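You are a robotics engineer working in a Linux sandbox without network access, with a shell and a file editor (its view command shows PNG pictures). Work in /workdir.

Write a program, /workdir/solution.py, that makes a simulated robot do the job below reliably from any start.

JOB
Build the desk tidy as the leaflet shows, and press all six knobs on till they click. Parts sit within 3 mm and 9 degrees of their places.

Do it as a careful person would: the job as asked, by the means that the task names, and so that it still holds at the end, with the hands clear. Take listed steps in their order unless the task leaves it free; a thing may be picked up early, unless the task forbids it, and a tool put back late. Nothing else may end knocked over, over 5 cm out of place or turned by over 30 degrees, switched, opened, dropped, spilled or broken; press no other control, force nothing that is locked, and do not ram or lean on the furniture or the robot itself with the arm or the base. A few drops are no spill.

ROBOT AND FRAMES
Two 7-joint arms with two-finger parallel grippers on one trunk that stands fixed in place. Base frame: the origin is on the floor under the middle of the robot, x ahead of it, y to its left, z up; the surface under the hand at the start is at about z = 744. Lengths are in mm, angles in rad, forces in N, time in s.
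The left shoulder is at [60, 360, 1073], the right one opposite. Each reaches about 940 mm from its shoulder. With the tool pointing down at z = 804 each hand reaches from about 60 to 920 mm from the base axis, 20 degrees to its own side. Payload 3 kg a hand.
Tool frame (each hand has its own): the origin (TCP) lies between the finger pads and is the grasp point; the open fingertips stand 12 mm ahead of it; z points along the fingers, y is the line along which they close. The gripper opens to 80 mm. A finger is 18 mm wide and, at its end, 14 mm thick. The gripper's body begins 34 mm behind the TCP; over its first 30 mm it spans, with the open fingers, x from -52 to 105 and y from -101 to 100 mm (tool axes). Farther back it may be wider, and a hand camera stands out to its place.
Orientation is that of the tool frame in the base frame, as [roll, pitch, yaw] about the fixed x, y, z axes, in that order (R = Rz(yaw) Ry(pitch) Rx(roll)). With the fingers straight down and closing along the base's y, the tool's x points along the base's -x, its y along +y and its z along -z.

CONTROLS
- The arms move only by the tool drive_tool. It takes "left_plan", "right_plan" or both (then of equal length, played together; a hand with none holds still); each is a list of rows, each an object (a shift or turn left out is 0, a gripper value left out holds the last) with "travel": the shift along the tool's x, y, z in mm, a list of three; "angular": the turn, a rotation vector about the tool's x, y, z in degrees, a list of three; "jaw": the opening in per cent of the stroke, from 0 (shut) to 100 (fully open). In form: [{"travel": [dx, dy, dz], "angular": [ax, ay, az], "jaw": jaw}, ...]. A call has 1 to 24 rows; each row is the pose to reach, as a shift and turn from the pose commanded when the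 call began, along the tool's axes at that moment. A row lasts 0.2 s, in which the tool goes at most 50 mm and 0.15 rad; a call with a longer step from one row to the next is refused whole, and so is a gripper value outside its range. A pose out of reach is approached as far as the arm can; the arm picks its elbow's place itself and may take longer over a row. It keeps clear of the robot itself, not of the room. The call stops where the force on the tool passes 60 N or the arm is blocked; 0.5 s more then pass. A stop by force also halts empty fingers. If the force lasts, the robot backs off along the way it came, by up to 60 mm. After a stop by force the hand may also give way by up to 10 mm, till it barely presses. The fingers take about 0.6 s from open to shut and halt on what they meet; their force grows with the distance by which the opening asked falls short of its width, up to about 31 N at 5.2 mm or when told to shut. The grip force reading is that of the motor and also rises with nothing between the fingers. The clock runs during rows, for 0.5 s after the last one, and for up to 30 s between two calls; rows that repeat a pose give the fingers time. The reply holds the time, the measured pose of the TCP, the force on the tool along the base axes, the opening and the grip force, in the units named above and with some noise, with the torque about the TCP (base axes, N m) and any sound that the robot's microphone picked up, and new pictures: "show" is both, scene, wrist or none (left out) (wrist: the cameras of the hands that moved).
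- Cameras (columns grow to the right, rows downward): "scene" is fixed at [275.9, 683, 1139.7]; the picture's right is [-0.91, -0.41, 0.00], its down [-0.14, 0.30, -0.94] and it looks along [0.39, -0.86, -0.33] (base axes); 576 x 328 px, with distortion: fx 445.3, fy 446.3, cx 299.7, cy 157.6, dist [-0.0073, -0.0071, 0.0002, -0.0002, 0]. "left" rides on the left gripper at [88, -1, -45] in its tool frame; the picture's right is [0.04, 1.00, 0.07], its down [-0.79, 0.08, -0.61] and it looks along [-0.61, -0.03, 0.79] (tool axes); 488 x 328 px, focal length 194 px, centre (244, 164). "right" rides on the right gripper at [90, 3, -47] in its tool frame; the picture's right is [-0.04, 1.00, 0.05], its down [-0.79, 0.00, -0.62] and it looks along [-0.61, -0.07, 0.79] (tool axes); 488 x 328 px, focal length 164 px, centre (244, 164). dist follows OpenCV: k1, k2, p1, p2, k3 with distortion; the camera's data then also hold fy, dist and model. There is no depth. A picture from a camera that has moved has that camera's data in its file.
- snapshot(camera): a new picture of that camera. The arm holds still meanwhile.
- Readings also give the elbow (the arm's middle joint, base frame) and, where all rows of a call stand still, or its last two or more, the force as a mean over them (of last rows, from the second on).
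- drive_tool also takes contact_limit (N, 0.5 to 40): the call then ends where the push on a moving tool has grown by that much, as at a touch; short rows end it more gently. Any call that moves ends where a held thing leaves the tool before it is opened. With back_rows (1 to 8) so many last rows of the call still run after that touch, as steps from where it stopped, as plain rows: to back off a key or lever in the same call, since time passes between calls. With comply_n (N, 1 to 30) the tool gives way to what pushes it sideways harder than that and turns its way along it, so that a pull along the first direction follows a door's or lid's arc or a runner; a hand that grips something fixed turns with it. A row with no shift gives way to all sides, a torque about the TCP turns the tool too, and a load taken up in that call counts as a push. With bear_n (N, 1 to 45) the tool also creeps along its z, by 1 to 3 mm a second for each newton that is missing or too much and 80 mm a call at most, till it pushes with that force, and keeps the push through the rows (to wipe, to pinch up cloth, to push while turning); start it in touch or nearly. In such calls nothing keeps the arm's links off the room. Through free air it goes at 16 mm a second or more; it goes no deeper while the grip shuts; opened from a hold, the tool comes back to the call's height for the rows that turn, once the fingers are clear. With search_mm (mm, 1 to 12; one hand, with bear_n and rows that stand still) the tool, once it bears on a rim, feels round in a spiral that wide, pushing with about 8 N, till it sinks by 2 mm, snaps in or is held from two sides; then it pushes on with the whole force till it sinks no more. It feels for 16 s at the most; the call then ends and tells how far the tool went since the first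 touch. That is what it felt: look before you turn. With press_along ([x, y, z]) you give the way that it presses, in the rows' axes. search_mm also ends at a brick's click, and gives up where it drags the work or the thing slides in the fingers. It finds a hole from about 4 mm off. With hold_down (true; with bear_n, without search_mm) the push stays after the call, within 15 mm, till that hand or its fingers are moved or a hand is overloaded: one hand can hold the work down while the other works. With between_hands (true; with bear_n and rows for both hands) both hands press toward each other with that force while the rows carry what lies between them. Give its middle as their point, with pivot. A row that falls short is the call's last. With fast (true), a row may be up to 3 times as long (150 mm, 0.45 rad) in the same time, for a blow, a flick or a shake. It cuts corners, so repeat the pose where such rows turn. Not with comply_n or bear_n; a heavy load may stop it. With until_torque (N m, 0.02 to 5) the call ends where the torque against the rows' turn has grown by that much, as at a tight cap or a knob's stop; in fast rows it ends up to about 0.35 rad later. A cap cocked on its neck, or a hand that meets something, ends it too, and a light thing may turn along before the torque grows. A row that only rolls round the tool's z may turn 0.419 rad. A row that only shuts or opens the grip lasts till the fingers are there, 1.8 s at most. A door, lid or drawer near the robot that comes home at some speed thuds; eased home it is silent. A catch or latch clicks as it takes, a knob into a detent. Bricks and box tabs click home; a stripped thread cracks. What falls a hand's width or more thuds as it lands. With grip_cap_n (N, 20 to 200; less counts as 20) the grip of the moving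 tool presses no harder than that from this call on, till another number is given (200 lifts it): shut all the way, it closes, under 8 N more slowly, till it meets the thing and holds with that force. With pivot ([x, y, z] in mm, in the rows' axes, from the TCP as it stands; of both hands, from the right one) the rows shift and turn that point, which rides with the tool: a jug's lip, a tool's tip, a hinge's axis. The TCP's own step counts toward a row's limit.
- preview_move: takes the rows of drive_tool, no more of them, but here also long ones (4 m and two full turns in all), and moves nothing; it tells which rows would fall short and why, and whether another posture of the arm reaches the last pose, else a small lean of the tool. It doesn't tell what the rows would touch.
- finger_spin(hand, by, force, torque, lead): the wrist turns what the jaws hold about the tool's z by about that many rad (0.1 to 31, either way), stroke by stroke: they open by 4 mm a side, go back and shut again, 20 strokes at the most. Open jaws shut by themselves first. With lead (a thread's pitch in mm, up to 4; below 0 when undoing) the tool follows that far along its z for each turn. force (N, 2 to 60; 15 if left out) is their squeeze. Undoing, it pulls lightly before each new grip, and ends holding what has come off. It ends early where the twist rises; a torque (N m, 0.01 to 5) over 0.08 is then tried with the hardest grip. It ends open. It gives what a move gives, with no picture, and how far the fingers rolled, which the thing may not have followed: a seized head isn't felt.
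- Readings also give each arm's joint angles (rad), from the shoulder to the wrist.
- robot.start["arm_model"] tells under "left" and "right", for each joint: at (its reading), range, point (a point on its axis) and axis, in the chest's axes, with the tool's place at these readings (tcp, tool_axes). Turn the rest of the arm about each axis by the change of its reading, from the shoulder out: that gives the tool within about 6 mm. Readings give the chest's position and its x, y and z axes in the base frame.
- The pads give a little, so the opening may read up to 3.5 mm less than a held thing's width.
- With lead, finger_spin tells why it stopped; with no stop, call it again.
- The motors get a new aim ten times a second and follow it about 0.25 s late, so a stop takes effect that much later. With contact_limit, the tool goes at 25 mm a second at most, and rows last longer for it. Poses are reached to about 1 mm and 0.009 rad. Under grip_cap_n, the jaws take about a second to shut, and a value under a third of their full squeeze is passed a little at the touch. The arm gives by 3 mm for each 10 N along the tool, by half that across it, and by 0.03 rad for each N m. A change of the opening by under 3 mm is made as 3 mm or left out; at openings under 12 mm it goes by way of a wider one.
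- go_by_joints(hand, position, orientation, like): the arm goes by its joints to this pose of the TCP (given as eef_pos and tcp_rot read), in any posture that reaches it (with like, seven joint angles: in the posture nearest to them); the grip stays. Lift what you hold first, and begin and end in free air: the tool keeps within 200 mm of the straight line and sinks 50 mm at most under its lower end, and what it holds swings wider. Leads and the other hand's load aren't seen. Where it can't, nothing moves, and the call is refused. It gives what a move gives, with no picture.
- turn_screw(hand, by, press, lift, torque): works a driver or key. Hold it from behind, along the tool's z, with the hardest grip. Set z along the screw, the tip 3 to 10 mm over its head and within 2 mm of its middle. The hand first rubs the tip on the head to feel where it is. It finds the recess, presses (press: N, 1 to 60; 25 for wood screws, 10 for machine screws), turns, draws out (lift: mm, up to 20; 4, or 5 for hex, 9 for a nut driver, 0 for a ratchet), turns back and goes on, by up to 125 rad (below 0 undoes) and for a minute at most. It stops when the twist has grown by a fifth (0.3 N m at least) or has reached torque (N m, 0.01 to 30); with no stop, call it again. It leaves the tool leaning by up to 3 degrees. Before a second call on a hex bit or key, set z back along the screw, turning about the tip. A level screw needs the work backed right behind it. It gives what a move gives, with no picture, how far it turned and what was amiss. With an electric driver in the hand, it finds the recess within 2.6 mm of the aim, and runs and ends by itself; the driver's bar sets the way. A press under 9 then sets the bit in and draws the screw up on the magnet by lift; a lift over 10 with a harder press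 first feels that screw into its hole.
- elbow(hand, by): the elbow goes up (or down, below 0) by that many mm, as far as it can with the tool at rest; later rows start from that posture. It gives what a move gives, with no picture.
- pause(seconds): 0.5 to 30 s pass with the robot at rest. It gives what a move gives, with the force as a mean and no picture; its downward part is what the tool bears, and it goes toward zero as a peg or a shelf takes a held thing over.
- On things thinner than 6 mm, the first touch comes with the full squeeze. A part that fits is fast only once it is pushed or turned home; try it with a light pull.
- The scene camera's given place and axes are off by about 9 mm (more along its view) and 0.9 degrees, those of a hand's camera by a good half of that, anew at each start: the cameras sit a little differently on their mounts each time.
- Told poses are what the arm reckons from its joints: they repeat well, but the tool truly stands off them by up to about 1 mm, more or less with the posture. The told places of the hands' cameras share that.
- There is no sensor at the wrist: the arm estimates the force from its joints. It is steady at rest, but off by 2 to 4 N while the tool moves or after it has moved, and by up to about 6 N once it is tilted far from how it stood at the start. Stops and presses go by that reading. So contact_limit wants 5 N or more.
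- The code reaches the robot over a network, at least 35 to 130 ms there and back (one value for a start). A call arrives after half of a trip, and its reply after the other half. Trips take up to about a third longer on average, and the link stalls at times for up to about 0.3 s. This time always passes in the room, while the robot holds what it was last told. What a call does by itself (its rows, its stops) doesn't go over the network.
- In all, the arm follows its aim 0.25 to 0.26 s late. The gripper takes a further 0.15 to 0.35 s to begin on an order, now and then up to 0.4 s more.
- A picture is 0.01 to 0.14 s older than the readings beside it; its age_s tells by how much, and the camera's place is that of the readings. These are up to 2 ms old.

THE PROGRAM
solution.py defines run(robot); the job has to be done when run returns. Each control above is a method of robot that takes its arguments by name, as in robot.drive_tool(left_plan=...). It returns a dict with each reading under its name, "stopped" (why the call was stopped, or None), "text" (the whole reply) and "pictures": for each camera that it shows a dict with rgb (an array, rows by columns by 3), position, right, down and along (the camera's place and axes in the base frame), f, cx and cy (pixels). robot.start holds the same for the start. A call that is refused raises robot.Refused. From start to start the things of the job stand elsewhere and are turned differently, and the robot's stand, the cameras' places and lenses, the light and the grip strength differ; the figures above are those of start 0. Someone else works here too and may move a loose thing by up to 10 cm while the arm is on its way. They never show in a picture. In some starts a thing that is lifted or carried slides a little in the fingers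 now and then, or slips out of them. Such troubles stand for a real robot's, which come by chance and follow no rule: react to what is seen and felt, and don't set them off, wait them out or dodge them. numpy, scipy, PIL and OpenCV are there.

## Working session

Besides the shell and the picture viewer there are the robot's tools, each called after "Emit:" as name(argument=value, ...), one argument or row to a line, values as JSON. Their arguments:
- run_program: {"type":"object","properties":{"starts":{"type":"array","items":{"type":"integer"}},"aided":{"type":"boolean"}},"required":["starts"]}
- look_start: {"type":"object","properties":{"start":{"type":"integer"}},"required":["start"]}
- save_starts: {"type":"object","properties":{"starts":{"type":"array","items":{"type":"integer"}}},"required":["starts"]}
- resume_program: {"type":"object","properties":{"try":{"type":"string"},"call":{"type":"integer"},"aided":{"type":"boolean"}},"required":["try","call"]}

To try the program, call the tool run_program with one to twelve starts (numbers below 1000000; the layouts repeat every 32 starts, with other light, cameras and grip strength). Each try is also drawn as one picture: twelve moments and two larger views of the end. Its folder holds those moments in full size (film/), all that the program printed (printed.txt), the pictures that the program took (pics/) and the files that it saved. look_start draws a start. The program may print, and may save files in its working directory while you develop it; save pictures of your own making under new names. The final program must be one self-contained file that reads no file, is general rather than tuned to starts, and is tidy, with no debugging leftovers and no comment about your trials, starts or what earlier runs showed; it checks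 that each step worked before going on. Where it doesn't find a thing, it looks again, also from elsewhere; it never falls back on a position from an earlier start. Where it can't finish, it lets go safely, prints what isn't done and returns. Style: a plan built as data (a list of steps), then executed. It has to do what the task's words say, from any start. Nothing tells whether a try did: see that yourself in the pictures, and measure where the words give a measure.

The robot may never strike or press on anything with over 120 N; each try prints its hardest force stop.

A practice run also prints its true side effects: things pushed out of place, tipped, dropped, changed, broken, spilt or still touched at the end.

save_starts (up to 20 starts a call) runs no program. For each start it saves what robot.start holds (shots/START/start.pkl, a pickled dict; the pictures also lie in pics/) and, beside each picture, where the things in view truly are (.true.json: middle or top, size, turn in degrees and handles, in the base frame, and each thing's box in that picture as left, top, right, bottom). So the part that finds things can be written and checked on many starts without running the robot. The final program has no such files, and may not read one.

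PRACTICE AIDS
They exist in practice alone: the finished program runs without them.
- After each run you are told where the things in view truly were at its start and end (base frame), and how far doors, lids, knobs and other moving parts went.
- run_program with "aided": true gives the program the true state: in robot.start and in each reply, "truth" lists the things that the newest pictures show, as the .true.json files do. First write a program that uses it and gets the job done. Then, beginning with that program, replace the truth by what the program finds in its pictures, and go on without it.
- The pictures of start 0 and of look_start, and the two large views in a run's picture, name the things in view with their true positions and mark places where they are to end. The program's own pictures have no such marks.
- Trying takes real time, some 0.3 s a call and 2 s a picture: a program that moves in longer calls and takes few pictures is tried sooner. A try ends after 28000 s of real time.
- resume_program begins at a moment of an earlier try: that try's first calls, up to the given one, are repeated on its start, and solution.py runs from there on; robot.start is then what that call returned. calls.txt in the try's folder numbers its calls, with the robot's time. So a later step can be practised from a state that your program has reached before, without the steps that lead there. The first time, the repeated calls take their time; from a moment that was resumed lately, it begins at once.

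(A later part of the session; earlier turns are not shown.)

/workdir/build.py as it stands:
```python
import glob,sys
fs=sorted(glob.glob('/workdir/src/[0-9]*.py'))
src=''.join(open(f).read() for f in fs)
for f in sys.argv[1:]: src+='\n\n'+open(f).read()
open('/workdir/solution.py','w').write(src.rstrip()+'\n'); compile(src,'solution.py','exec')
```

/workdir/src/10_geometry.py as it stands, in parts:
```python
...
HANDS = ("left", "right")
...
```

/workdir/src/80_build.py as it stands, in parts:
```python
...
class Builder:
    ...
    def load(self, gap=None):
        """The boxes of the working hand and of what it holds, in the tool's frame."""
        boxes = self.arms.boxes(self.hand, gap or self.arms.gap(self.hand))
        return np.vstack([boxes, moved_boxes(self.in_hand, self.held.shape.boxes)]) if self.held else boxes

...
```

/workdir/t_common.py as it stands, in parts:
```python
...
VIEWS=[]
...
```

```bash
cd /workdir && cat src/60_plan.py src/70_steps.py
```

```text
# ---------------------------------------------------------------- choosing grips and ways

HEADROOM = 128.0
STOPOVER_COST, EASY_COST = 4.0, 9.0


@dataclass(eq=False)
class Grip:
    """The tool's pose in a part's frame, and the part's width between the fingers."""
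    tool: np.ndarray
    width: float
    cost: float


@dataclass(eq=False)
class Station:
    """A pose in which a part is taken or left.

    The tool must be able to go up from there by `rise`, the fingers open by `play` more than
    the part's width, and the part may be let go as high above the pose as one of `drops`.
    """
    pose: np.ndarray
    rise: float = 25.0
    play: float = 12.0
    drops: tuple = (0.0,)


@dataclass(eq=False)
class Transfer:
    """One hand's move of a part, with the tool's poses at both ends."""
    part: Thing
    hand: str
    grip: Grip
    start: Station
    take: np.ndarray
    end: Station
    leave: np.ndarray
    cost: float


def symmetries(kind):
    if kind == "post":
        return [turn(X, flip) @ turn(Z, a) for flip in (0, 180) for a in range(0, 360, 90)]
    return [turn(Z, a) for a in range(0, 360, {"knob": 15, "yellow": 360}.get(kind, 180))]


def grips_for(kind, scale):
    """The ways to hold a part: from its top, with the tool tilted about the closing line."""
    def tilted(x, z, tilt, heading=0):
        return shift(x, 0, z) @ turn(Z, heading) @ turn(Y, tilt) @ DOWN

    if kind == "post":
        for depth, tilt, back in itertools.product((1, 7, 20, 36), range(-120, 121, 10), (0, 6)):
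            if not back or (abs(tilt) > 20 and depth > 1):
                yield Grip(tilted(0, scale * POST_LENGTH / 2 - depth, tilt) @ shift(z=-back), scale * POST_WIDTH,
                           abs(tilt) / (40 if depth > 1 else 25) + abs(depth - 7) / 25 + back / 10)
    elif kind == "knob":
        for tilt in range(-165, 166, 15):
            fingertip = 12 * abs(np.cos(np.radians(tilt))) + 9 * abs(np.sin(np.radians(tilt)))
            raised = np.sign(91 - abs(tilt)) * (fingertip + 1.5 - scale * KNOB_HEIGHT / 2)
            yield Grip(tilted(0, raised, tilt), scale * KNOB_WIDTH, abs(tilt) / 30)
            yield Grip(tilted(0, 0, tilt) @ shift(z=-6), scale * KNOB_WIDTH, 1 + abs(tilt) / 60)
    else:
        ring = scale * np.array(PANEL_OUTLINES[kind], float)
        top, half = ring[ring[:, 1] > 20][::-1], ring[:, 0].max()
        for heading in (0, 180) if kind == "yellow" else (0,):
            for x, depth, tilt in itertools.product((0, -12, 12), (6, 2, -1), range(-40, 41, 10)):
                yield Grip(tilted(x, np.interp(x, *top.T) - depth, tilt, heading), scale * PANEL_THICKNESS,
                           abs(tilt) / 30 + abs(x) / 20 + (6 - depth) / 10)
            for depth, tilt, back in itertools.product((2, 9), range(-90, 91, 10), (0, 9)):
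                if not back or (abs(tilt) > 20 and depth > 2):
                    yield Grip(tilted(0, top[:, 1].min() - depth, tilt, heading + 90) @ shift(z=-back), 2 * half,
                               3 + abs(tilt) / 60 + back / 10)


def as_gripped(part):
    """The part's pose, rolled about its hole so that two of its sides face level fingers."""
    lying = abs(part.pose[2, 2]) < 0.98
    if part.kind in PANEL_OUTLINES:
        return part.pose
    if lying:
        return along(part.position, part.pose[:3, 2])
    plumb = np.r_[0, 0, 0, cross(part.pose[:3, 2], np.sign(part.pose[2, 2]) * Z)]
    return nudged(part.pose, plumb)


def clamped(part, pose):
    """Where a part at this pose in the tool's frame comes to lie once the fingers have closed on it."""
    if part.kind == "knob":
        across = unit(cross(pose[:3, 2], cross(Y, pose[:3, 2])))
    else:
        nearest = abs(pose[1, :2]).argmax()
        across = pose[:3, nearest] * np.sign(pose[1, nearest])
    pose = motion((0, 0, 0), unit(cross(across, Y)) * np.radians(degrees_between(across, Y))) @ pose
    return shift(y=-pose[1, 3]) @ pose


def crowding(tools, boxes, obstacles):
    """For each pose, a cost that grows as the hand comes near the obstacles; infinite where it may touch."""
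    room = gaps(moved_boxes(tools, boxes).reshape(-1, 5, 3), obstacles, 10).reshape(len(tools), len(boxes))
    fingers, body = (part.min(1) for part in np.split(room, [2 * len(FINGER.boxes)], 1))
    return np.where((fingers > 0.8) & (body > 2), (4 - fingers).clip(0) / 4 + 8 / body.clip(2), np.inf)


class Planner:
    """Finds poses and paths that the arms reach and in which the hands touch nothing."""

    def __init__(self, scene, arms):
        self.scene, self.arms = scene, arms
        self.grips = {kind: [grip for grip in grips_for(kind, scene.scale) if self.fits_hand(kind, grip)]
                      for kind in STOCK}

    def fits_hand(self, kind, grip):
        return clearance(moved_boxes(grip.tool, WRIST), self.scene.shapes[kind].boxes) > 4

    def options(self, part, station):
        """For each hand and grip, the cost and the best pose of the tool at the station."""
        grips, obstacles = self.grips[part.kind], self.scene.obstacles(part)
        obstacles = obstacles[gaps(obstacles, moved_boxes(station.pose, part.shape.boxes), 280) < 280]
        widths = np.array([grip.width for grip in grips])
        tools = station.pose @ np.array(symmetries(part.kind)) @ np.array([grip.tool for grip in grips])[:, None]
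        tools, costs = np.array([tools, tools]), np.full((2, *tools.shape[:2]), np.inf)
        for hand, tool, cost in zip(HANDS, tools, costs):
            lean = degrees_between(tool[..., :3, 2], -Z)
            effort = np.maximum(*(posture(hand, shift(z=z) @ tool).strain for z in (0, station.rise)))
            effort += np.where(lean < 72, np.square(lean / 50), np.inf)
            for width, drop in itertools.product(set(widths), station.drops):
                untried = (widths == width)[:, None] & (effort < np.inf) & (cost == np.inf)
                raised = shift(z=drop) @ tool[untried]
                extra = crowding(raised, self.arms.boxes(hand, width + station.play), obstacles)
                cost[untried] = effort[untried] + drop / 4 + extra
                tool[untried & (cost < np.inf)] = raised[extra < np.inf]
        return costs.min(2), np.take_along_axis(tools, costs.argmin(2)[..., None, None, None], 2)[:, :, 0]

    def free_spots(self, part, spots, count):
        """Some of the spots, well apart, that have the most room and are nearest to the robot."""
        obstacles, chosen = self.scene.obstacles(part), []
        poles = np.array([box((-1, 1), (-1, 1), (2, 80), self.scene.place(*spot)) for spot in spots])
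        room = gaps(poles, obstacles[(obstacles[:, 0] + extents(obstacles))[:, 2] > lowest(poles)], 70)
        for i in np.argsort(length(poles[:, 0, :2] - (450, 0)) / 8 - room):
            if room[i] > 26 and all(length(np.subtract(spots[i], other)) > 70 for other in chosen):
                chosen.append(spots[i])
        return chosen[:count]

    def stopovers(self, part):
        """Free places where the part can be set down to be taken in another way."""
        place = self.scene.place
        spots = self.free_spots(part, [(x, y, 0) for x in range(-105, 106, 21) for y in range(-290, 291, 20)], 4)
        if part.kind == "post":
            poses = [place(x, y, POST_LENGTH / 2, a) for x, y, _ in spots for a in (0, 30, 60)]
            poses += [place(x, y, POST_WIDTH / 2, a) @ turn(Y, 90) for x, y, _ in spots for a in (0, 90)]
        elif part.kind == "knob":
            poses = [place(x, y, KNOB_HEIGHT / 2) for x, y, _ in spots]
            spots = spots[:1] + self.free_spots(part, [(x, y, RACK_TOP) for x, y in RACK_SLOTS], 3)
            poses += [place(x, y, z + KNOB_WIDTH / 2, a) @ turn(Y, 90) for x, y, z in spots for a in (90, -90)]
        else:
            headings = (90, -90) if part.kind == "yellow" else (90,)
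            poses = [place(x, y, RACK_FLOOR, a) for x, y in RACK_SLOTS for a in headings]
        others = self.scene.obstacles(part, self.scene.mat, self.scene.table)
        return [Station(pose, drops=(0, 2, 4)) for pose in poses
                if clearance(moved_boxes(pose, part.shape.boxes), others) > 12
                and (part.kind in PANEL_OUTLINES or clearance(moved_boxes(pose, part.shape.boxes), self.scene.mat.boxes) > -2)]

    def cheapest(self, part, stations, options):
        """The first transfer on the cheapest way from the first station to the last, or None."""
        grips = self.grips[part.kind]
        costs = np.array([cost for cost, _ in options])
        legs = costs[:, None] + costs[None] + [grip.cost for grip in grips] + STOPOVER_COST
        leg = legs.min((2, 3))
        remaining = np.r_[np.full(len(stations) - 1, np.inf), 0]
        for _ in range(2):
            remaining[1:] = np.minimum(remaining, (leg + remaining).min(1))[1:]
        total = leg[0] + remaining
        end = total.argmin()
        if total[end] == np.inf:
            return None
        h, g = np.unravel_index(legs[0, end].argmin(), costs.shape[1:])
        return Transfer(part, HANDS[h], grips[g], stations[0], options[0][1][h, g],
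                        stations[end], options[end][1][h, g], total[end] - STOPOVER_COST)

    def urgency(self, part):
        """Lower for parts near the tidy's back, which it shuts off as it grows; for panels, near its front."""
        return length(part.middle - self.scene.place(-100 if part.kind in PANEL_OUTLINES else 170, 0, 0)[:3, 3])

    def choose(self, parts, goal):
        """The next transfer that brings one of these parts toward the goal."""
        at_goal, found = self.options(parts[0], goal), []
        for play, part in itertools.product((14, 6), sorted(parts, key=self.urgency)):
            start = Station(as_gripped(part), play=play, drops=(0, 1.5, 3, 5))
            at_start = self.options(part, start)
            transfer = self.cheapest(part, [start, goal], [at_start, at_goal])
            if at_start[0].min() < np.inf and not (transfer and transfer.cost < EASY_COST):
                stops = self.stopovers(part)
                options = [at_start, *(self.options(part, stop) for stop in stops), at_goal]
                transfer = self.cheapest(part, [start, *stops, goal], options)
            found += [transfer] if transfer else []
            if transfer and transfer.cost < 3 * EASY_COST:
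                break
        if not found:
            raise Trouble("no hand gets at it")
        return min(found, key=lambda transfer: transfer.cost - transfer.start.play / 3)

    def aloft(self, hand, tool, boxes):
        """The nearest pose in which these boxes, in the tool's frame, pass over the kit and by the leaflet."""
        leaflet = self.scene.leaflet
        tool = shift(z=max(0, self.scene.kit[2, 3] + HEADROOM - lowest(moved_boxes(tool, boxes)))) @ tool
        for _ in range(3):
            tool = shift(*leaflet.pose[:3, 2] * (15 - clearance(moved_boxes(tool, boxes), leaflet.boxes, 15))) @ tool
        return within_reach(hand, tool)

    def descent(self, hand, goal, start=None):
        """Waypoints that lead down to the goal from the start, or from where the tool is."""
        height = (self.arms.aim[hand] if start is None else start)[2, 3] - goal[2, 3]
        return [within_reach(hand, shift(z=z) @ goal) for z in np.arange(15, height - 10, 35)[::-1]] + [goal]

    def path(self, hand, goal, boxes):
        """Waypoints that go up, across and down to the goal."""
        start = self.arms.aim[hand]
        first, last = self.aloft(hand, start, boxes), self.aloft(hand, goal, boxes)
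        across = [self.aloft(hand, tool, boxes) for tool in sweep(hand, first, last)]
        return self.descent(hand, start, first)[-2::-1] + [first, first, *across, last] + self.descent(hand, goal, last)


# ---------------------------------------------------------------- the plan


@dataclass
class Step:
    """A part and its seat, in the kit's nominal coordinates; it enters `depth` above the seat."""
    name: str
    kind: str
    seat: tuple
    heading: float
    depth: float


BACK, FRONT = BASE_X + PITCH / 2, BASE_X - PITCH / 2
POST_TOP = BASE_TOP + POST_LENGTH
CORNERS = {"back middle": (BACK, 0), "back left": (BACK, PITCH), "back right": (BACK, -PITCH),
           "front middle": (FRONT, 0), "front right": (FRONT, -PITCH), "front left": (FRONT, PITCH)}
PLAN = [
    *(Step(f"{name} post", "post", (x, y, BASE_TOP + POST_LENGTH / 2), 0, ROD_TIP - BASE_TOP)
      for name, (x, y) in CORNERS.items()),
    Step("left teal back panel", "teal", (BACK, PITCH / 2, BASE_TOP), 90, POST_LENGTH),
    Step("right teal back panel", "teal", (BACK, -PITCH / 2, BASE_TOP), 90, POST_LENGTH),
    Step("left yellow side panel", "yellow", (BASE_X, PITCH, BASE_TOP), 0, POST_LENGTH),
    Step("right yellow side panel", "yellow", (BASE_X, -PITCH, BASE_TOP), 0, POST_LENGTH),
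    Step("purple divider", "purple", (BASE_X, -PITCH / 2, BASE_TOP - 8), 90, 8),
    Step("orange middle panel", "orange", (BASE_X, 0, BASE_TOP), 0, POST_LENGTH),
    Step("left pink front panel", "pink", (FRONT, PITCH / 2, BASE_TOP), 90, POST_LENGTH),
    Step("right pink front panel", "pink", (FRONT, -PITCH / 2, BASE_TOP), 90, POST_LENGTH),
    *(Step(f"{name} knob", "knob", (x, y, POST_TOP + KNOB_HEIGHT / 2), 0, ROD_TIP - POST_TOP)
      for name, (x, y) in CORNERS.items()),
]
```

```bash
cd /workdir && cat src/80_build.py t_common.py t_main.py; cat dev.py
```

```text
# ---------------------------------------------------------------- doing the steps

# Poses from which the left hand looks over its half of the kit: x, y, height, heading and dip.
SURVEY = [(-90, 290, 165, 60, 20), (-130, 300, 165, 0, 20), (-20, 330, 165, -50, 20), (140, 310, 165, 0, 10),
          (130, 270, 160, -150, 10), (120, 90, 150, -170, 10), (20, 70, 140, -170, 0), (20, 70, 140, -85, 0),
          (20, 70, 140, 0, 0), (20, 70, 140, 60, 0), (10, 90, 150, 55, 35), (-120, 90, 160, 0, 35),
          (-90, 130, 150, -100, 35), (110, 170, 160, -20, 5), (-40, 200, 260, 0, 10)]
PROBES = [(0, 0), (0.7, 0), (-0.7, 0), (0, 0.7), (0, -0.7), (1.4, 0), (-1.4, 0)]
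ON_THE_SPOT = (2, 2, 0.1, 0.002, 0.002, 0.1)


class Builder:
    """Carries out the plan's steps and keeps the scene up to date."""

    def __init__(self, robot):
        self.arms = Arms(robot)
        self.scene = self.planner = None
        self.hand = HANDS[0]
        self.held, self.in_hand = None, None

    def survey(self):
        """Finds the kit, calibrates the cameras on it, and locates every part."""
        arms = self.arms
        views = [arms.look(hand) for hand in HANDS]
        for hand in sorted(HANDS, key=lambda hand: SIDE[hand] * arms.pose(hand)[1, 3]):
            overview = shift(540, 230 * SIDE[hand], 1030) @ turn(Y, 15) @ DOWN
            arms.drive(hand, sweep(hand, arms.aim[hand], overview), settle=2)
        views += [arms.look(hand) for hand in HANDS]
        rough = rough_kit(views)[0]
        for self.hand in HANDS:
            hand, idle = self.hand, OTHER[self.hand]
            arms.drive(idle, sweep(idle, arms.aim[idle], REST[idle]), settle=0)
            for x, y, z, heading, dip in SURVEY:
                pose = rough @ shift(x, y * SIDE[hand], z) @ turn(Z, heading * SIDE[hand]) @ turn(Y, dip) @ DOWN
                pose = within_reach(hand, pose, 700)
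                if posture(hand, pose).strain < np.inf:
                    arms.drive(hand, sweep(hand, arms.aim[hand], pose), settle=2)
                    views.append(arms.look(hand))
        scene = self.scene = Scene(views, *calibrate(views, rough))
        fit_thing(scene.base, views, [scene.mat], (1, 1, 0.01, 1e-4, 1e-4, 0.01))
        for view in views:
            register(view, [scene.mat, scene.base], [scene.mat, scene.base])
        scene.find_racked_panels(views)
        scene.find_loose("post", views)
        scene.find_loose("knob", views)
        self.planner = Planner(scene, arms)
        return views

    def use(self, hand):
        """Makes this the working hand; the other one goes out of its way."""
        if hand != self.hand:
            self.travel(REST[self.hand], settle=0)
            self.hand = hand

    def drive(self, waypoints, **options):
        stopped = self.arms.drive(self.hand, waypoints, **options)
        if self.held:
            self.held.pose = self.arms.pose(self.hand) @ self.in_hand
        return stopped

    def load(self, gap=None):
        """The boxes of the working hand and of what it holds, in the tool's frame."""
        boxes = self.arms.boxes(self.hand, gap or self.arms.gap(self.hand))
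        return np.vstack([boxes, moved_boxes(self.in_hand, self.held.shape.boxes)]) if self.held else boxes

    def travel(self, goal, gap=None, settle=2):
        stopped = self.drive(self.planner.path(self.hand, goal, self.load(gap)), settle=settle)
        if stopped:
            raise Trouble(f"the arm stopped on its way ({stopped})")
        if gap is not None:
            self.arms.set_gap(self.hand, gap)

    def observe(self, anchors=None):
        """A picture from the working hand, which also tells exactly where that hand is."""
        scene, view = self.scene, self.arms.look(self.hand)
        register(view, scene.others(self.held), scene.others())
        if anchors:
            register(view, anchors, scene.others(), (1.5, 1.5))
        self.arms.set_pose(self.hand, view.tool)
        if self.held:
            self.held.pose = view.tool @ self.in_hand
        return view

    def refit(self, part, views, sigmas=ON_THE_SPOT):
        return fit_thing(part, views, self.scene.others(), sigmas, frame=shift(*part.position))

    def pick(self, transfer):
        """Takes the part after a close look at it, and lifts it."""
        part, width = transfer.part, transfer.grip.width
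        self.use(transfer.hand)
        hold = inverse(part.pose) @ transfer.take
        offset = transfer.take[:3, 3] - part.position
        self.travel(self.planner.aloft(self.hand, shift(z=40) @ transfer.take, self.load()), width + transfer.start.play)
        views = []
        for height in (transfer.start.rise, 0):
            views.append(self.observe())
            fit = self.refit(part, views)
            if fit.count > 15 and fit.agreement < 0.55:
                raise Trouble(f"the {part.kind} is not where it was")
            take = part.pose @ hold
            if height:
                self.drive(self.planner.descent(self.hand, shift(z=height) @ take), settle=2)
            elif self.drive([take], step=5, contact_limit=10):
                raise Trouble(f"the hand met something above the {part.kind}")
        gap = self.arms.set_gap(self.hand, 0)
        if abs(gap - width + 1) > 2.5:
            raise Trouble(f"the fingers closed to {gap:.1f} mm on the {part.kind}")
        self.held, self.in_hand = part, clamped(part, inverse(self.arms.pose(self.hand)) @ part.pose)

    def check_hold(self, view):
        """Measures how the part sits in the fingers."""
        fit = fit_thing(self.held, [view], self.scene.others(), (0.5, 0.2, 0.5, 0.003, 0.01, 0.005), frame=view.tool)
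        self.in_hand = inverse(view.tool) @ self.held.pose
        return fit

    def foot(self, pose):
        """The middle of the held part's lower end, were the part at this pose."""
        return np.r_[pose[:2, 3], lowest(moved_boxes(pose, self.held.shape.boxes))]

    def steer(self, goal, heights):
        """Sinks the held part to these heights over the goal, centring its foot as it goes."""
        for height in heights:
            miss = self.foot(goal) + height * Z - self.foot(self.held.pose)
            if self.drive([shift(*miss * (0.8, 0.8, 1)) @ self.arms.aim[self.hand]], step=4, settle=0, contact_limit=8):
                return False
        return True

    def height_over(self, goal):
        return self.held.position[2] - goal[2, 3]

    def lower(self, goal, height, force, step=5):
        """Sinks the held part to this height over the goal, or till it meets something."""
        self.drive([shift(z=height - self.height_over(goal)) @ self.arms.aim[self.hand]],
                   step=step, settle=0, contact_limit=force)
        return self.height_over(goal) < height + 1.5

    def let_go(self, play):
        self.arms.set_gap(self.hand, self.arms.gap(self.hand) + play)
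        self.held = None

    def matching(self, pose, transfer):
        """The pose, turned to that one of the part's like attitudes in which the transfer ends."""
        planned = transfer.leave @ self.in_hand
        return min((pose @ same for same in symmetries(self.held.kind)),
                   key=lambda like: length(difference(like, planned)[3:]))

    def tidy(self):
        return [self.scene.base] + [part for part in self.scene.parts if part.built_in]

    def between_grooves(self, seat, view):
        """A panel's seat, moved to where the grooves of its two posts truly are."""
        mouths = []
        for side in (-1, 1):
            rod = moved(seat, (side * self.scene.scale * PITCH / 2, 0, 0))
            post = min((part for part in self.tidy() if part.kind == "post"), key=lambda p: length(p.position - rod))
            self.refit(post, [view], (0.5, 0.5, 0.05, 0.001, 0.001, 0.05))
            axes = np.r_[post.pose[:3, :2].T, -post.pose[:3, :2].T]
            mouths.append(post.position + 9 * axes[np.argmin(side * axes @ seat[:3, 0])])
        (x0, y0, _), (x1, y1, _) = moved(inverse(seat), mouths)
        return seat @ shift((x0 + x1) / 2, (y0 + y1) / 2) @ turn(Z, np.degrees((y1 - y0) / (x1 - x0)))

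    def insert(self, transfer, step):
        """Brings the held part over its seat, feeds it in and lets it go."""
        scene, part = self.scene, self.held
        seat, entry = self.matching(transfer.end.pose, transfer), scene.scale * step.depth
        drop = (transfer.leave @ inverse(transfer.grip.tool))[2, 3] - seat[2, 3]
        self.travel(shift(z=transfer.end.rise) @ seat @ inverse(self.in_hand))
        view = self.observe(self.tidy())
        self.check_hold(view)
        if step.depth == POST_LENGTH:
            seat = self.between_grooves(seat, view)
        twist = np.r_[0, 0, 0, difference(seat, self.held.pose)[3:]]
        if length(twist) > 0.012:
            self.drive([nudged(self.arms.aim[self.hand], twist)])
        for offset in PROBES:
            self.steer(seat @ shift(*offset), entry + np.array([7, 4.5, 3, 1.5]))
            if self.lower(seat, max(entry - 18, entry / 2), 6, step=2):
                break
        else:
            raise Trouble("it does not go in")
        self.lower(seat, drop - 1, 10)
        self.let_go(transfer.end.play)
        part.pose, part.built_in = seat, True
        self.drive([shift(z=max(30, entry - 40)) @ self.arms.aim[self.hand]], step=15, settle=2)
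        self.refit(part, [self.observe([t for t in self.tidy() if t is not part])], (1, 1, 1, 0.005, 0.005, 0.05))

    def set_down(self, transfer):
        """Sets the held part down at a stopover."""
        part, spot = self.held, self.matching(transfer.end.pose, transfer)
        drop = (transfer.leave @ inverse(transfer.grip.tool))[2, 3] - spot[2, 3]
        self.travel(shift(z=transfer.end.rise) @ spot @ inverse(self.in_hand))
        self.check_hold(self.observe())
        self.steer(spot, (20, 17, 15))
        self.lower(spot, drop, 6, step=3)
        self.let_go(transfer.end.play)
        part.pose = spot

    def press(self, knob):
        pass

    def station(self, step):
        scene = self.scene
        seat = scene.base.pose @ inverse(scene.kit) @ scene.place(*step.seat, step.heading)
        drops = {"knob": (0,), "purple": (0, 3)}.get(step.kind, (0, 5, 10))
        return Station(seat, scene.scale * step.depth + 12, 6, drops)

    def do(self, step):
        for _ in range(4):
            goal = self.station(step)
            loose = [part for part in self.scene.parts if part.kind == step.kind and not part.built_in]
            transfer = self.planner.choose(loose, goal)
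            self.pick(transfer)
            if transfer.end is goal:
                return self.insert(transfer, step)
            self.set_down(transfer)


import pickle,time
np.set_printoptions(precision=2,suppress=True,linewidth=200)
def d6(a,b):
    d=difference(a,b); d[3:]=np.degrees(d[3:]); return d
def pack(v): return dict(hand=v.hand,tool=v.tool,told=v.told,inner=v.inner,rgb=v.rgb.astype('u1'),gap=getattr(v,'gap',80),err=v.lens.error)
def save_state(b,name):
    S=b.scene
    pickle.dump(dict(kit=S.kit,scale=S.scale,base=S.base.pose,leaf=(S.leaflet.pose,S.leaflet.shape.boxes[0]),parts=[(p.kind,p.pose,p.built_in) for p in S.parts],lens={h:b.arms.lens[h].error for h in HANDS},mount=b.arms.mount,hand=b.hand,aim=b.arms.aim,bias=b.arms.bias),open(name,'wb'))
class Proxy:
    def __init__(s,r,n=0): s.r=r; s.n=n; s.start=r.start; s.Refused=r.Refused; s.truth=r.start.get('truth')
    def __getattr__(s,k):
        def f(**a):
            s.n+=1; o=getattr(s.r,k)(**a); s.truth=o.get('truth') or s.truth
            x={q:o[q] for q in o if not q.startswith(('left_','right_','chest')) and q not in('t','text','pictures','truth') and o[q]}
            if x: print('    #%d'%s.n,str(x).replace('the force on the tool changed by as much as was asked; the commanded pose now lies on the row\'s line, as far along as the tool got','contact')[:300])
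            return o
        return f
def load_state(b,name):
    d=pickle.load(open(name,'rb')); g=globals(); keep=g['find_leaflet']; lp=d['leaf']
    g['find_leaflet']=lambda v,t:Thing('leaflet',block(*np.c_[lp[1][0]-lp[1][4],lp[1][0]+lp[1][4]]),lp[0]); S=b.scene=Scene([],d['kit'],d['scale']); g['find_leaflet']=keep
    S.base.pose=d['base']; S.parts=[Thing(k,S.shapes[k],p,bi) for k,p,bi in d['parts']]
    for h in HANDS: b.arms.lens[h].error=d['lens'][h]
    b.arms.mount,b.hand,b.arms.aim,b.arms.bias=d['mount'],d['hand'],d['aim'],d['bias']; b.planner=Planner(S,b.arms)
def tdesc(S,T):
    L=inverse(S.kit)@T; return '%s lean%d hd%d'%((L[:3,3]/S.scale).round().astype(int).tolist(),degrees_between(L[:3,2],-Z)*(1 if L[2,0]<0 else -1),np.degrees(np.arctan2(-L[0,1],L[1,1])))
VIEWS=[]
def wrap(cls,name,after,before=None):
    if not hasattr(cls,name): return
    f=getattr(cls,name)
    def g(s,*a,**k):
        c=before(s,*a,**k) if before else None; r=f(s,*a,**k)
        if after: after(s,c,r,*a,**k)
        return r
    setattr(cls,name,g)
def _obs(b,c,v,*a,**k):
    v.gap=b.arms.gap(v.hand); VIEWS.append((b.arms.robot.n,pack(v),[(p.kind,p.pose,p.built_in,p is b.held) for p in b.scene.parts],b.arms.robot.truth))
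wrap(Builder,'observe',_obs)
wrap(Builder,'refit',lambda b,c,f,p,*a,**k:print('  #%d refit'%b.arms.robot.n,p.kind,'%.2f/%d'%(f.agreement,f.count),d6(p.pose,c)[[0,1,2,5]],'bias',b.arms.bias[b.hand][:3]),lambda b,p,*a,**k:p.pose)
wrap(Builder,'check_hold',lambda b,c,f,*a,**k:print('  #%d hold %.2f/%d'%(b.arms.robot.n,f.agreement,f.count),d6(b.in_hand,c)),lambda b,*a,**k:b.in_hand)
wrap(Builder,'steer',lambda b,c,r,g,h:print('  steer',r,(b.foot(b.held.pose)-b.foot(g))@g[:3,:3],d6(b.held.pose,g)[3:]))
wrap(Builder,'lower',lambda b,c,r,g,h,*a,**k:print('  lower',r,round(h,1),(b.foot(b.held.pose)-b.foot(g))@g[:3,:3],b.arms.force(b.hand)))
wrap(Builder,'pick',None,lambda b,t:print(' pick',t.hand,round(t.cost,1),tdesc(b.scene,t.take),'->',tdesc(b.scene,t.leave)))
RESUME=None; LAST=14
def run(robot):
    r=Proxy(robot); b=Builder(r); first=0
    try:
        if RESUME: load_state(b,RESUME); first,r.n=map(int,RESUME[:-4].split('_')[-2:])
        else:
            V=b.survey(); print('scale',b.scene.scale,'base',d6(b.scene.base.pose,b.scene.kit),{k:b.scene.missing(k) for k in STOCK if b.scene.missing(k)})
        for i,st in list(enumerate(PLAN))[first:LAST]:
            save_state(b,'state_%d_%d.pkl'%(i,r.n)); print('STEP',i,st.name,'call',r.n); b.do(st)
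        save_state(b,'state_%d_%d.pkl'%(LAST,r.n))
    except Trouble as e: print('TROUBLE',e)
    finally: pickle.dump(VIEWS,open('views.pkl','wb'))
    print(' '*2500)
import glob,pickle,sys,time
for _f in sorted(glob.glob('/workdir/src/[0-9]*.py')): exec(compile(open(_f).read(),_f,'exec'))
np.set_printoptions(precision=2,suppress=True,linewidth=200)
def draw(view,things,k=3,others=None,crop=None,col=(255,0,0)):
    im=cv2.resize(view.rgb.clip(0,255).astype('u1'),None,fx=k,fy=k,interpolation=cv2.INTER_CUBIC); A=[]
    for t in things:
        p,d=visible_marks(view,t,things if others is None else others)
        for u in project(view.matrix()@t.pose,p)[0]:
            q=np.round((u+.5)*k-.5).astype(int); cv2.circle(im,tuple(q),1 if k>2 else 0,col if t.kind not in('knob','pink','orange') else (0,255,0),-1); A.append(q)
    if crop:
        c=((project(view.matrix(),things[0].boxes[:,0].mean(0)[None])[0][0]+.5)*k); im=cv2.getRectSubPix(im,(crop,crop),tuple(np.round(c).clip(-3000,3000)+.5))
    return im[::-1,::-1,::-1].copy()
def grid(L,cols,f='/workdir/v/a.png'):
    L=list(L)
    while len(L)%cols: L.append(L[0]*0)
    cv2.imwrite(f,np.vstack([np.hstack(L[i:i+cols]) for i in range(0,len(L),cols)]))
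def load_survey(path):
    out,T=pickle.load(open(path,'rb')); lens={h:Lens() for h in HANDS}; V=[]
    for o in out:
        t=o['told']; I=o['inner']
        V.append(View(dict(position=t[:3,3],right=t[:3,0],down=t[:3,1],along=t[:3,2],f=I[0,0],fy=I[1,1],cx=I[0,2]+.5,cy=I[1,2]+.5,rgb=o['rgb']),o['hand'],lens[o['hand']],o['tool'],o.get('gap',80)))
    return V,T
def case(n):
    f,K,s,E=pickle.load(open(f'/workdir/cal/{n}.pkl','rb')); V,T=load_survey(f)
    for v in V: v.lens.error=E[v.hand]
    return V,K,s,T
CASES=sorted(int(f.split('/')[-1][:-4]) for f in glob.glob('/workdir/cal/*.pkl'))
def scene(n):
    V,K,s,T=case(n); lp,parts=pickle.load(open(f'/workdir/cal/{n}.parts','rb'))
    g=Scene.__init__.__globals__; keep=g['find_leaflet']; g['find_leaflet']=lambda v,t:Thing('leaflet',block(*np.c_[lp[1][0]-lp[1][4],lp[1][0]+lp[1][4]]),lp[0])
    S=Scene(V,K,s); g['find_leaflet']=keep; S.parts=[S.thing(k,p) for k,p in parts]
    return V,S,T
def facing(v,c,half=20,k=4,up=Z):
    d=unit(c-v.camera[:3,3]); r=unit(cross(d,up)); P=np.eye(4); P[:3,:3]=np.c_[cross(d,r),r,-d]; P[:3,3]=c
    a=np.arange(-half,half,1/k); return sample(v.rgb,project(v.matrix(),plane(P,a,a))[0],smooth=cv2.INTER_CUBIC).clip(0,255)[...,::-1].astype('u1').copy()
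class FakeArms(Arms):
    def __init__(s,V):
        s.lens={v.hand:v.lens for v in V}; s.mount={v.hand:inverse(v.tool)@v.told for v in V}; s.aim=dict(REST)
def tdesc(S,T):
    L=inverse(S.kit)@T; return '%s lean%d hd%d'%((L[:3,3]/S.scale).round().astype(int).tolist(),degrees_between(L[:3,2],-Z)*(1 if L[2,0]<0 else -1),np.degrees(np.arctan2(-L[0,1],L[1,1])))
def why(S,P,part,pose,play=14,n=8,rise=25):
    R=[]
    for hand in HANDS:
        for g in P.grips[part.kind]:
            for sy in symmetries(part.kind):
                T=pose@sy@g.tool
                if T[2,2]>-.25: continue
                p=posture(hand,T); B=moved_boxes(T,P.arms.boxes(hand,g.width+play))
                if p.stretch>730: continue
                c,b,o=min((clearance(b[None],o.boxes),i,o.kind) for i,b in enumerate(B) for o in S.others(part))
                R.append((min(c,3)-max(0,p.stretch-711)-(5 if p.strain>1e9 else 0),hand,tdesc(S,T),np.round([p.stretch,p.swivel,p.bend,p.roll]),round(c,1),b,o))
    for r in sorted(R,key=lambda r:-r[0])[:n]: print('    ',*r[1:])
def unpack(o):
    t=o['told']; I=o['inner']
    return View(dict(position=t[:3,3],right=t[:3,0],down=t[:3,1],along=t[:3,2],f=I[0,0],fy=I[1,1],cx=I[0,2]+.5,cy=I[1,2]+.5,rgb=o['rgb']),o['hand'],Lens(o['err']),o['tool'],o.get('gap',80))
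def shape_of(kind,s): return (post_shape() if kind=='post' else knob_shape() if kind=='knob' else panel_shape(PANEL_OUTLINES[kind])).scaled(s)
```

```bash
cd /workdir && python -c "
import pickle,numpy as np
np.set_printoptions(precision=3,suppress=True)
d=pickle.load(open('shots/0/start.pkl','rb'))
import pprint; pprint.pprint(d['arm_model'],width=200,compact=True)
print(d.keys())
"; grep '#307' runs/010_start134/printed.txt; tail -5 runs/010_start134/calls.txt | cut -c1-1200; ls runs/010_start134 | head -30; nproc; free -g
```

```text
{'left': {'at': [0.29182, 0.27978, 0.07906, 1.89333, -0.02705, 0.96918, 0.38258],
          'axis': [[0.0, 0.0, -1.0], [0.2877, 0.9577, 0.0], [-0.2645, 0.0795, -0.9611], [0.3595, 0.9329, -0.0218], [-0.7649, 0.308, 0.5657], [0.3738, 0.9275, 0.0005], [-0.0004, -0.0004, 1.0]],
          'point': [[60.0, 360.0, 0.0], [60.0, 360.0, 0.0], [143.6, 334.9, 303.7], [217.4, 305.9, 281.0], [555.2, 172.2, 131.8], [555.2, 172.2, 131.8], [636.9, 139.4, 24.8]],
          'range': [[-2.86234, 2.86234], [-1.72788, 1.72788], [-2.86234, 2.86234], [0.10472, 3.03687], [-2.86234, 2.86234], [-0.57596, 3.12414], [-3.64774, 2.07694]],
          'slides': [False, False, False, False, False, False, False],
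          'tcp': [636.9, 139.4, -75.2],
          'tool_axes': [[-1.0, 0.0005, -0.0004], [0.0005, 1.0, 0.0004], [0.0004, 0.0004, -1.0]]},
 'right': {'at': [0.1768, -0.39549, 0.10053, 2.52654, 0.04573, 1.00967, 0.24522],
           'axis': [[0.0, 0.0, 1.0], [-0.1758, 0.9844, 0.0], [-0.3792, -0.0677, 0.9228], [-0.2661, 0.9632, -0.0387], [0.8211, 0.2055, -0.5326], [-0.2428, 0.9701, 0.0], [-0.0005, -0.0001, -1.0]],
           'point': [[60.0, -360.0, 0.0], [60.0, -360.0, 0.0], [-59.8, -381.4, 291.6], [13.3, -359.9, 323.2], [370.2, -266.7, 188.5], [370.2, -266.7, 188.5], [455.6, -245.4, 81.4]],
           'range': [[-2.86234, 2.86234], [-1.72788, 1.72788], [-2.86234, 2.86234], [0.10472, 3.03687], [-2.86234, 2.86234], [-0.57596, 3.12414], [-3.64774, 2.07694]],
           'slides': [False, False, False, False, False, False, False],
           'tcp': [455.5, -245.4, -18.6],
           'tool_axes': [[-1.0, -0.0001, 0.0005], [-0.0001, 1.0, -0.0001], [-0.0005, -0.0001, -1.0]]}}
dict_keys(['stopped', 'text', 't', 'left_eef_pos', 'left_tcp_rot', 'left_ft_force', 'left_ft_torque', 'left_finger_gap', 'left_grasp_force', 'left_joint angles', 'left_elbow', 'right_eef_pos', 'right_tcp_rot', 'right_ft_force', 'right_ft_torque', 'right_finger_gap', 'right_grasp_force', 'right_joint angles', 'right_elbow', 'chest position', 'chest axes', 'pictures', 'arm_model'])
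    #307 {'left hand out of reach, approached as far as the arm can': 'row 7 (row 7: joint 1 at its end (1 is at the shoulder); short by 19.0 mm and 0.122 rad)', "left joints allow a turn about the tool's z of": [4.363, -1.047]}
303 480.2 s drive_tool
304 481.6 s drive_tool
305 483.1 s drive_tool
306 483.2 s snapshot
307 485.4 s drive_tool
calls.txt
film
film.png
pics
printed.txt
solution.py
state_0_68.pkl
state_10_259.pkl
state_11_287.pkl
state_12_306.pkl
state_1_88.pkl
state_2_109.pkl
state_3_128.pkl
state_4_148.pkl
state_5_166.pkl
state_6_185.pkl
state_7_204.pkl
state_8_222.pkl
state_9_241.pkl
views.pkl
2
               total        used        free      shared  buff/cache   available
Mem:               3           0           3           0           0           3
Swap:              0           0           0
```

```bash
cd /workdir && python - <<'E'
import re
s=open('t_common.py').read()
s=s.replace("""            x={q:o[q] for q in o if not q.startswith(('left_','right_','chest')) and""","""            LOG.append((s.n,k,{q:o[q] for q in o if q=='t' or q.startswith(('left_','right_'))}))
            x={q:o[q] for q in o if not q.startswith(('left_','right_','chest','left joints','right joints','stopped in')) and""")
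s=s.replace("class Proxy:","LOG=[]\nclass Proxy:")
open('t_common.py','w').write(s)
s=open('t_main.py').read()
s=s.replace("finally: pickle.dump(VIEWS,open('views.pkl','wb'))","finally: pickle.dump(VIEWS,open('views.pkl','wb')); pickle.dump(LOG,open('log.pkl','wb'))")
s=s.replace("RESUME=None","RESUME='/workdir/runs/010_start134/state_12_306.pkl'")
s=s.replace("    try:\n","    print({h:robot.start[h+'_joint angles'] for h in HANDS} if 'left_joint angles' in robot.start else robot.start.keys())\n    try:\n",1)
open('t_main.py','w').write(s)
E
python build.py t_common.py t_main.py; sed -n 300,307p runs/010_start134/calls.txt; grep -c . runs/010_start134/printed.txt; grep -v "joints allow" runs/010_start134/printed.txt | cut -c1-150 | head -90
```

```text
300 473.9 s drive_tool
301 474.7 s drive_tool
302 477.2 s drive_tool
303 480.2 s drive_tool
304 481.6 s drive_tool
305 483.1 s drive_tool
306 483.2 s snapshot
307 485.4 s drive_tool
352
scale 0.9893751003992952 base [ 0.02  0.04 -0.   -0.    0.   -0.03] {}
STEP 0 back middle post call 68
 pick right 1.6 [117, -131, 72] lean0 hd138 -> [85, 0, 84] lean0 hd0
  #72 refit post 0.97/105 [-0.03 -0.   -0.01 -0.1 ] bias [ 0.12  0.37 -0.38]
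  #74 refit post 0.97/202 [-0.09 -0.01 -0.03  0.2 ] bias [ 0.27  0.09 -0.44]
  #79 hold 0.97/94 [-0.12  0.09 -0.1  -0.13  0.04  0.04]
  steer True [-0.1   0.15 89.98] [ 0.2   0.12 -0.1 ]
  lower True 71.0 [-0.07  0.47 71.78] [2.  0.4 1.4]
  lower True -1.0 [0.13 0.02 0.29] [1.7 1.2 4.1]
  #88 refit post 0.98/98 [ 0.66 -0.01 -0.49 -0.46] bias [-0.05  0.5  -0.05]
STEP 1 back left post call 88
 pick left 1.6 [-71, -71, 72] lean0 hd162 -> [85, 70, 84] lean0 hd0
  #93 refit post 0.96/110 [ 0.45 -0.01 -0.   -0.72] bias [ 0.41 -0.81  0.31]
  #95 refit post 0.96/216 [-0.19 -0.03 -0.    0.62] bias [ 0.33 -0.71 -0.12]
  #100 hold 0.96/94 [-0.57  0.1   0.45 -0.01 -0.02  0.05]
  steer True [-0.47 -0.11 90.09] [-0.12  0.08 -0.2 ]
  lower True 71.0 [-0.16 -0.02 70.89] [-0.9 -0.2  1.8]
  lower True -1.0 [ 0.37  0.31 -0.01] [1.5 1.8 3.4]
  #109 refit post 0.92/103 [-0.15  0.4  -0.61  0.3 ] bias [ 0.5   1.18 -0.04]
STEP 2 back right post call 109
 pick right 1.6 [-111, 27, 72] lean0 hd68 -> [85, -70, 84] lean0 hd0
  #113 refit post 0.93/71 [ 0.04  0.14 -0.01  0.17] bias [-0.47  0.48 -0.41]
  #115 refit post 0.90/126 [-0.01 -0.03 -0.01 -0.05] bias [-0.19  0.31 -0.31]
  #119 hold 0.95/94 [-0.64  0.14  0.25  0.11 -0.11 -0.02]
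  steer True [ 0.06  0.19 90.2 ] [-0.04 -0.25 -0.07]
  lower True 71.0 [ 0.09  0.39 70.6 ] [2.2 0.6 1.4]
  lower True -1.0 [0.47 0.19 0.13] [1.4 0.1 6.4]
  #128 refit post 0.97/99 [ 0.55 -0.43 -0.41 -0.4 ] bias [ 0.4   0.   -0.06]
STEP 3 front middle post call 128
 pick left 1.6 [129, 282, 72] lean0 hd-108 -> [15, 0, 84] lean0 hd0
  #132 refit post 0.99/114 [ 0.15  0.11 -0.01  0.55] bias [0.26 0.06 0.09]
  #134 refit post 0.99/213 [ 0.05 -0.03 -0.02  0.3 ] bias [0.27 0.2  0.08]
  #139 hold 0.96/94 [-0.32 -0.27 -0.18  0.17  0.25 -0.06]
  steer True [ 0.43  0.26 91.54] [-0.31  0.35 -0.04]
  lower True 71.0 [-0.09  0.3  70.34] [1.3 0.5 0.7]
  lower True -1.0 [-0.44  0.03  0.06] [-0.6  1.9  3. ]
  #148 refit post 0.91/103 [ 0.34  0.11 -0.67 -0.15] bias [-0.1  -0.07  0.01]
STEP 4 front right post call 148
 pick left 1.6 [-129, -17, 72] lean0 hd24 -> [15, -70, 84] lean0 hd0
  #151 refit post 0.98/113 [ 0.31  0.11 -0.01 -0.32] bias [ 0.08 -0.82  0.41]
  #153 refit post 0.99/214 [ 0.13  0.02 -0.02 -0.23] bias [ 0.16 -0.46  0.2 ]
  #157 hold 0.99/86 [-0.62  0.24 -0.06 -0.01  0.06 -0.04]
  steer True [ 0.89  0.62 90.14] [-0.02  0.16  0.17]
  lower True 71.0 [ 0.08  0.18 71.04] [0.6 0.5 0.2]
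  lower True -1.0 [0.44 0.14 0.04] [0.4 1.3 4. ]
  #166 refit post 0.94/105 [ 0.26 -0.21 -0.62  0.02] bias [ 0.35 -0.67 -0.15]
STEP 5 front left post call 166
 pick right 1.6 [67, -360, 62] lean0 hd79 -> [15, 70, 84] lean0 hd0
  #170 refit post 0.99/106 [ 0.08 -0.11 -0.01 -0.52] bias [ 0.7  -0.21 -0.02]
  #172 refit post 0.98/204 [ 0.01  0.02 -0.04 -0.02] bias [ 0.54 -0.46 -0.16]
  #176 hold 0.95/94 [-0.14  0.24  0.17 -0.16  0.12  0.07]
  steer True [ 1.21  0.36 90.81] [ 0.18 -0.16  0.35]
  lower True 71.0 [ 0.75  0.59 70.71] [0.7 1.9 0.7]
  lower True -1.0 [0.95 1.17 0.01] [1.6 0.5 1.7]
  #185 refit post 0.96/97 [ 0.13  0.25 -0.87 -0.69] bias [-0.43  1.53 -0.62]
STEP 6 left teal back panel call 185
 pick right 1.6 [-30, -190, 73] lean0 hd90 -> [85, 35, 82] lean0 hd89
  #188 refit teal 1.00/26 [-0.04  0.16 -0.   -0.11] bias [ 0.59 -0.17  0.13]
  #190 refit teal 0.99/88 [ 0.03 -0.07 -0.01 -0.19] bias [ 0.21 -0.25 -0.05]
  #194 hold 0.96/55 [ 0.19  0.13  0.34 -0.06  0.01  0.11]
  #194 refit post 0.90/104 [-0.2  -0.14 -0.    0.05] bias [ 1.71  1.   -0.1 ]
  #194 refit post 0.89/75 [ 0.4  -0.24 -0.   -1.09] bias [ 1.71  1.   -0.1 ]
  steer True [ 1.33  0.29 80.05] [ 0.04 -0.15 -0.17]
  lower True 60.8 [ 0.97  0.31 60.69] [1.  0.  3.1]
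  lower True -1.0 [ 0.27 -0.3  -0.55] [2.  0.3 4.4]
  #204 refit teal 0.91/11 [ 0.09 -0.51 -0.73  0.4 ] bias [ 1.6   0.61 -0.56]
STEP 7 right teal back panel call 204
 pick right 1.6 [-30, 190, 73] lean0 hd89 -> [85, -35, 82] lean0 hd89
  #207 refit teal 0.96/27 [-0.4   0.18 -0.    0.96] bias [ 0.19  0.24 -0.01]
  #209 refit teal 0.89/76 [ 0.12 -0.09 -0.   -0.4 ] bias [-0.08  0.01 -0.09]
  #213 hold 0.86/60 [-0.11 -0.07  0.18 -0.06 -0.1   0.02]
  #213 refit post 0.94/105 [-0.04 -0.02 -0.    0.38] bias [ 1.79  0.39 -0.47]
  #213 refit post 0.88/80 [-0.15  0.06 -0.    0.5 ] bias [ 1.79  0.39 -0.47]
  steer True [ 0.01 -0.07 80.51] [ 0.07  0.47 -0.41]
  lower True 60.8 [ 0.1  -0.19 61.21] [1.4 1.3 1.8]
  lower True -1.0 [-0.24 -0.62 -0.59] [1.9 0.7 3.7]
  #222 refit teal 1.00/9 [ 0.05 -0.33 -0.46  0.55] bias [ 1.48  0.32 -0.51]
STEP 8 left yellow side panel call 222
 pick right 1.9 [-90, 190, 56] lean0 hd90 -> [50, 70, 65] lean0 hd179
  #225 refit yellow 1.00/31 [-0.18 -0.49 -0.    0.11] bias [0.01 0.1  0.24]
  #227 refit yellow 0.91/69 [ 0.03 -0.04 -0.   -0.06] bias [-0.22  0.11  0.03]
  #231 hold 0.92/67 [-0.09  0.07 -0.64 -0.04  0.32 -0.01]
  #231 refit post 0.92/77 [-0.44 -0.46  0.    0.37] bias [ 1.65  1.06 -0.49]
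  #231 refit post 0.97/95 [-0.1   0.28 -0.   -0.5 ] bias [ 1.65  1.06 -0.49]
  steer True [-0.16  1.02 80.23] [-0.18 -0.15 -0.11]
  lower True 60.8 [-0.08  0.71 61.03] [3.6 1.1 2.2]
  lower True -1.0 [-0.04  0.5  -1.07] [1.5 1.2 2.3]
  #241 refit yellow 1.00/1 [ 0.54  0.05 -0.69  0.  ] bias [ 1.24  1.22 -0.63]
STEP 9 right yellow side panel call 241
 pick right 1.9 [30, -190, 56] lean0 hd89 -> [50, -70, 65] lean0 hd0
```

Emit:
resume_program(
  try="runs/010_start134",
  call=306,
  aided=true,
)

```text
start 134: the program ran to its end; ended at 485 s after 1 calls; force stops 0; side effects: none; picture: runs/011_start134/film.png
truly, at the start (base frame, mm): grooved post middle [501.0, -19.0, 782.0], turned -152.0 degrees; grooved post middle [516.0, 26.0, 782.0], turned 163.0 degrees; grooved post middle [735.0, 294.0, 782.0], turned 166.0 degrees; grooved post middle [563.0, -67.0, 782.0], turned -13.0 degrees; grooved post middle [719.0, -343.0, 772.0], turned 83.0 degrees; grooved post middle [752.0, -114.0, 782.0], turned 143.0 degrees; teal tidy panel middle [611.0, -182.0, 783.0], turned 94.0 degrees; teal tidy panel middle [585.0, 192.0, 783.0], turned 94.0 degrees; yellow tidy panel middle [525.0, 188.0, 782.0], turned -86.0 degrees; yellow tidy panel middle [670.0, -178.0, 782.0], turned 94.0 degrees; orange tidy panel middle [703.0, 201.0, 776.0], turned 94.0 degrees; purple divider middle [729.0, -174.0, 775.0], turned 94.0 degrees; pink tidy panel middle [552.0, -186.0, 769.0], turned 94.0 degrees; pink tidy panel middle [644.0, 196.0, 769.0], turned -86.0 degrees; raspberry knob middle [483.0, 87.0, 751.0], turned 158.0 degrees; raspberry knob middle [510.0, -234.0, 751.0], turned 47.0 degrees
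truly, at the end (base frame, mm): grooved post middle [646.0, -61.0, 794.0], turned -176.0 degrees; grooved post middle [715.0, -57.0, 794.0], turned 94.0 degrees; grooved post middle [641.0, 7.0, 794.0], turned -89.0 degrees; grooved post middle [705.0, 82.0, 794.0], turned -180.0 degrees; grooved post middle [636.0, 77.0, 794.0], turned 4.0 degrees; grooved post middle [711.0, 12.0, 794.0], turned 4.0 degrees; teal tidy panel middle [708.0, 47.0, 792.0], turned 94.0 degrees; teal tidy panel middle [713.0, -23.0, 792.0], turned 94.0 degrees; yellow tidy panel middle [671.0, 80.0, 791.0], turned 5.0 degrees; yellow tidy panel middle [682.0, -59.0, 791.0], turned 4.0 degrees; orange tidy panel middle [677.0, 10.0, 785.0], turned -176.0 degrees; purple divider middle [678.0, -25.0, 775.0], turned 94.0 degrees; pink tidy panel middle [550.0, -186.0, 769.0], turned 94.0 degrees; pink tidy panel middle [643.0, 196.0, 769.0], turned -86.0 degrees; raspberry knob middle [482.0, 87.0, 751.0], turned 157.0 degrees; raspberry knob middle [508.0, -233.0, 751.0], turned 47.0 degrees
```

```bash
cd /workdir && cut -c1-400 runs/011_start134/printed.txt | grep -v '^\s*$'; python -c "
import pickle
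L=pickle.load(open('runs/011_start134/log.pkl','rb'))
for l in L: print(l)
"; head -30 runs/010_start134/calls.txt | tail -3; cat shots/0/*left*.true.json | head -c 600; ls shots/0
```

```text
{'left': [2.843, -1.258, -1.902, 1.457, -1.211, 1.293, 1.127], 'right': [0.127, -0.689, -0.524, 2.717, -0.374, 1.07, -0.106]}
STEP 12 left pink front panel call 306
 pick left 4.0 [-90, -190, 50] lean0 hd-90 -> [15, 35, 64] lean0 hd-90
    #307 {'left hand out of reach, approached as far as the arm can': 'row 7 (row 7: joint 1 at its end (1 is at the shoulder); short by 19.0 mm and 0.122 rad)'}
TROUBLE the arm stopped on its way (fell short)
(307, 'drive_tool', {'t': 485.4, 'left_eef_pos': [646.9, -33.8, 886.0], 'left_tcp_rot': [-3.136, 0.002, 2.847], 'left_ft_force': [-0.1, 0.9, -0.1], 'left_ft_torque': [-0.07, 0.14, -0.03], 'left_finger_gap': 9.9, 'left_grasp_force': 0.1, 'left_joint angles': [2.857, -1.515, -1.581, 1.452, -1.511, 1.56, 0.873], 'left_elbow': [386.0, 369.0, 1090.1], 'right_eef_pos': [377.5, -500.3, 1040.1], 'right_tcp_rot': [-3.14, 0.004, 3.14], 'right_ft_force': [1.5, 1.5, 0.8], 'right_ft_torque': [-0.27, 0.39, 0.1], 'right_finger_gap': 9.9, 'right_grasp_force': 0.1, 'right_joint angles': [0.127, -0.689, -0.524, 2.717, -0.374, 1.07, -0.106], 'right_elbow': [-79.0, -418.9, 1362.1]})
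28 37.5 s drive_tool
29 37.6 s snapshot
30 40.4 s drive_tool
pics
start.pklcat: 'shots/0/*left*.true.json': No such file or directory
```

```bash
cd /workdir && ls runs | tail -5 && sed -i "s#RESUME='[^']*'#RESUME=None#" t_main.py
python build.py t_common.py t_main.py; cat t_main.py
```

```text
008_start157
008_start158
009_start134
010_start134
011_start134
RESUME=None; LAST=14
def run(robot):
    r=Proxy(robot); b=Builder(r); first=0
    print({h:robot.start[h+'_joint angles'] for h in HANDS} if 'left_joint angles' in robot.start else robot.start.keys())
    try:
        if RESUME: load_state(b,RESUME); first,r.n=map(int,RESUME[:-4].split('_')[-2:])
        else:
            V=b.survey(); print('scale',b.scene.scale,'base',d6(b.scene.base.pose,b.scene.kit),{k:b.scene.missing(k) for k in STOCK if b.scene.missing(k)})
        for i,st in list(enumerate(PLAN))[first:LAST]:
            save_state(b,'state_%d_%d.pkl'%(i,r.n)); print('STEP',i,st.name,'call',r.n); b.do(st)
        save_state(b,'state_%d_%d.pkl'%(LAST,r.n))
    except Trouble as e: print('TROUBLE',e)
    finally: pickle.dump(VIEWS,open('views.pkl','wb')); pickle.dump(LOG,open('log.pkl','wb'))
    print(' '*2500)
```

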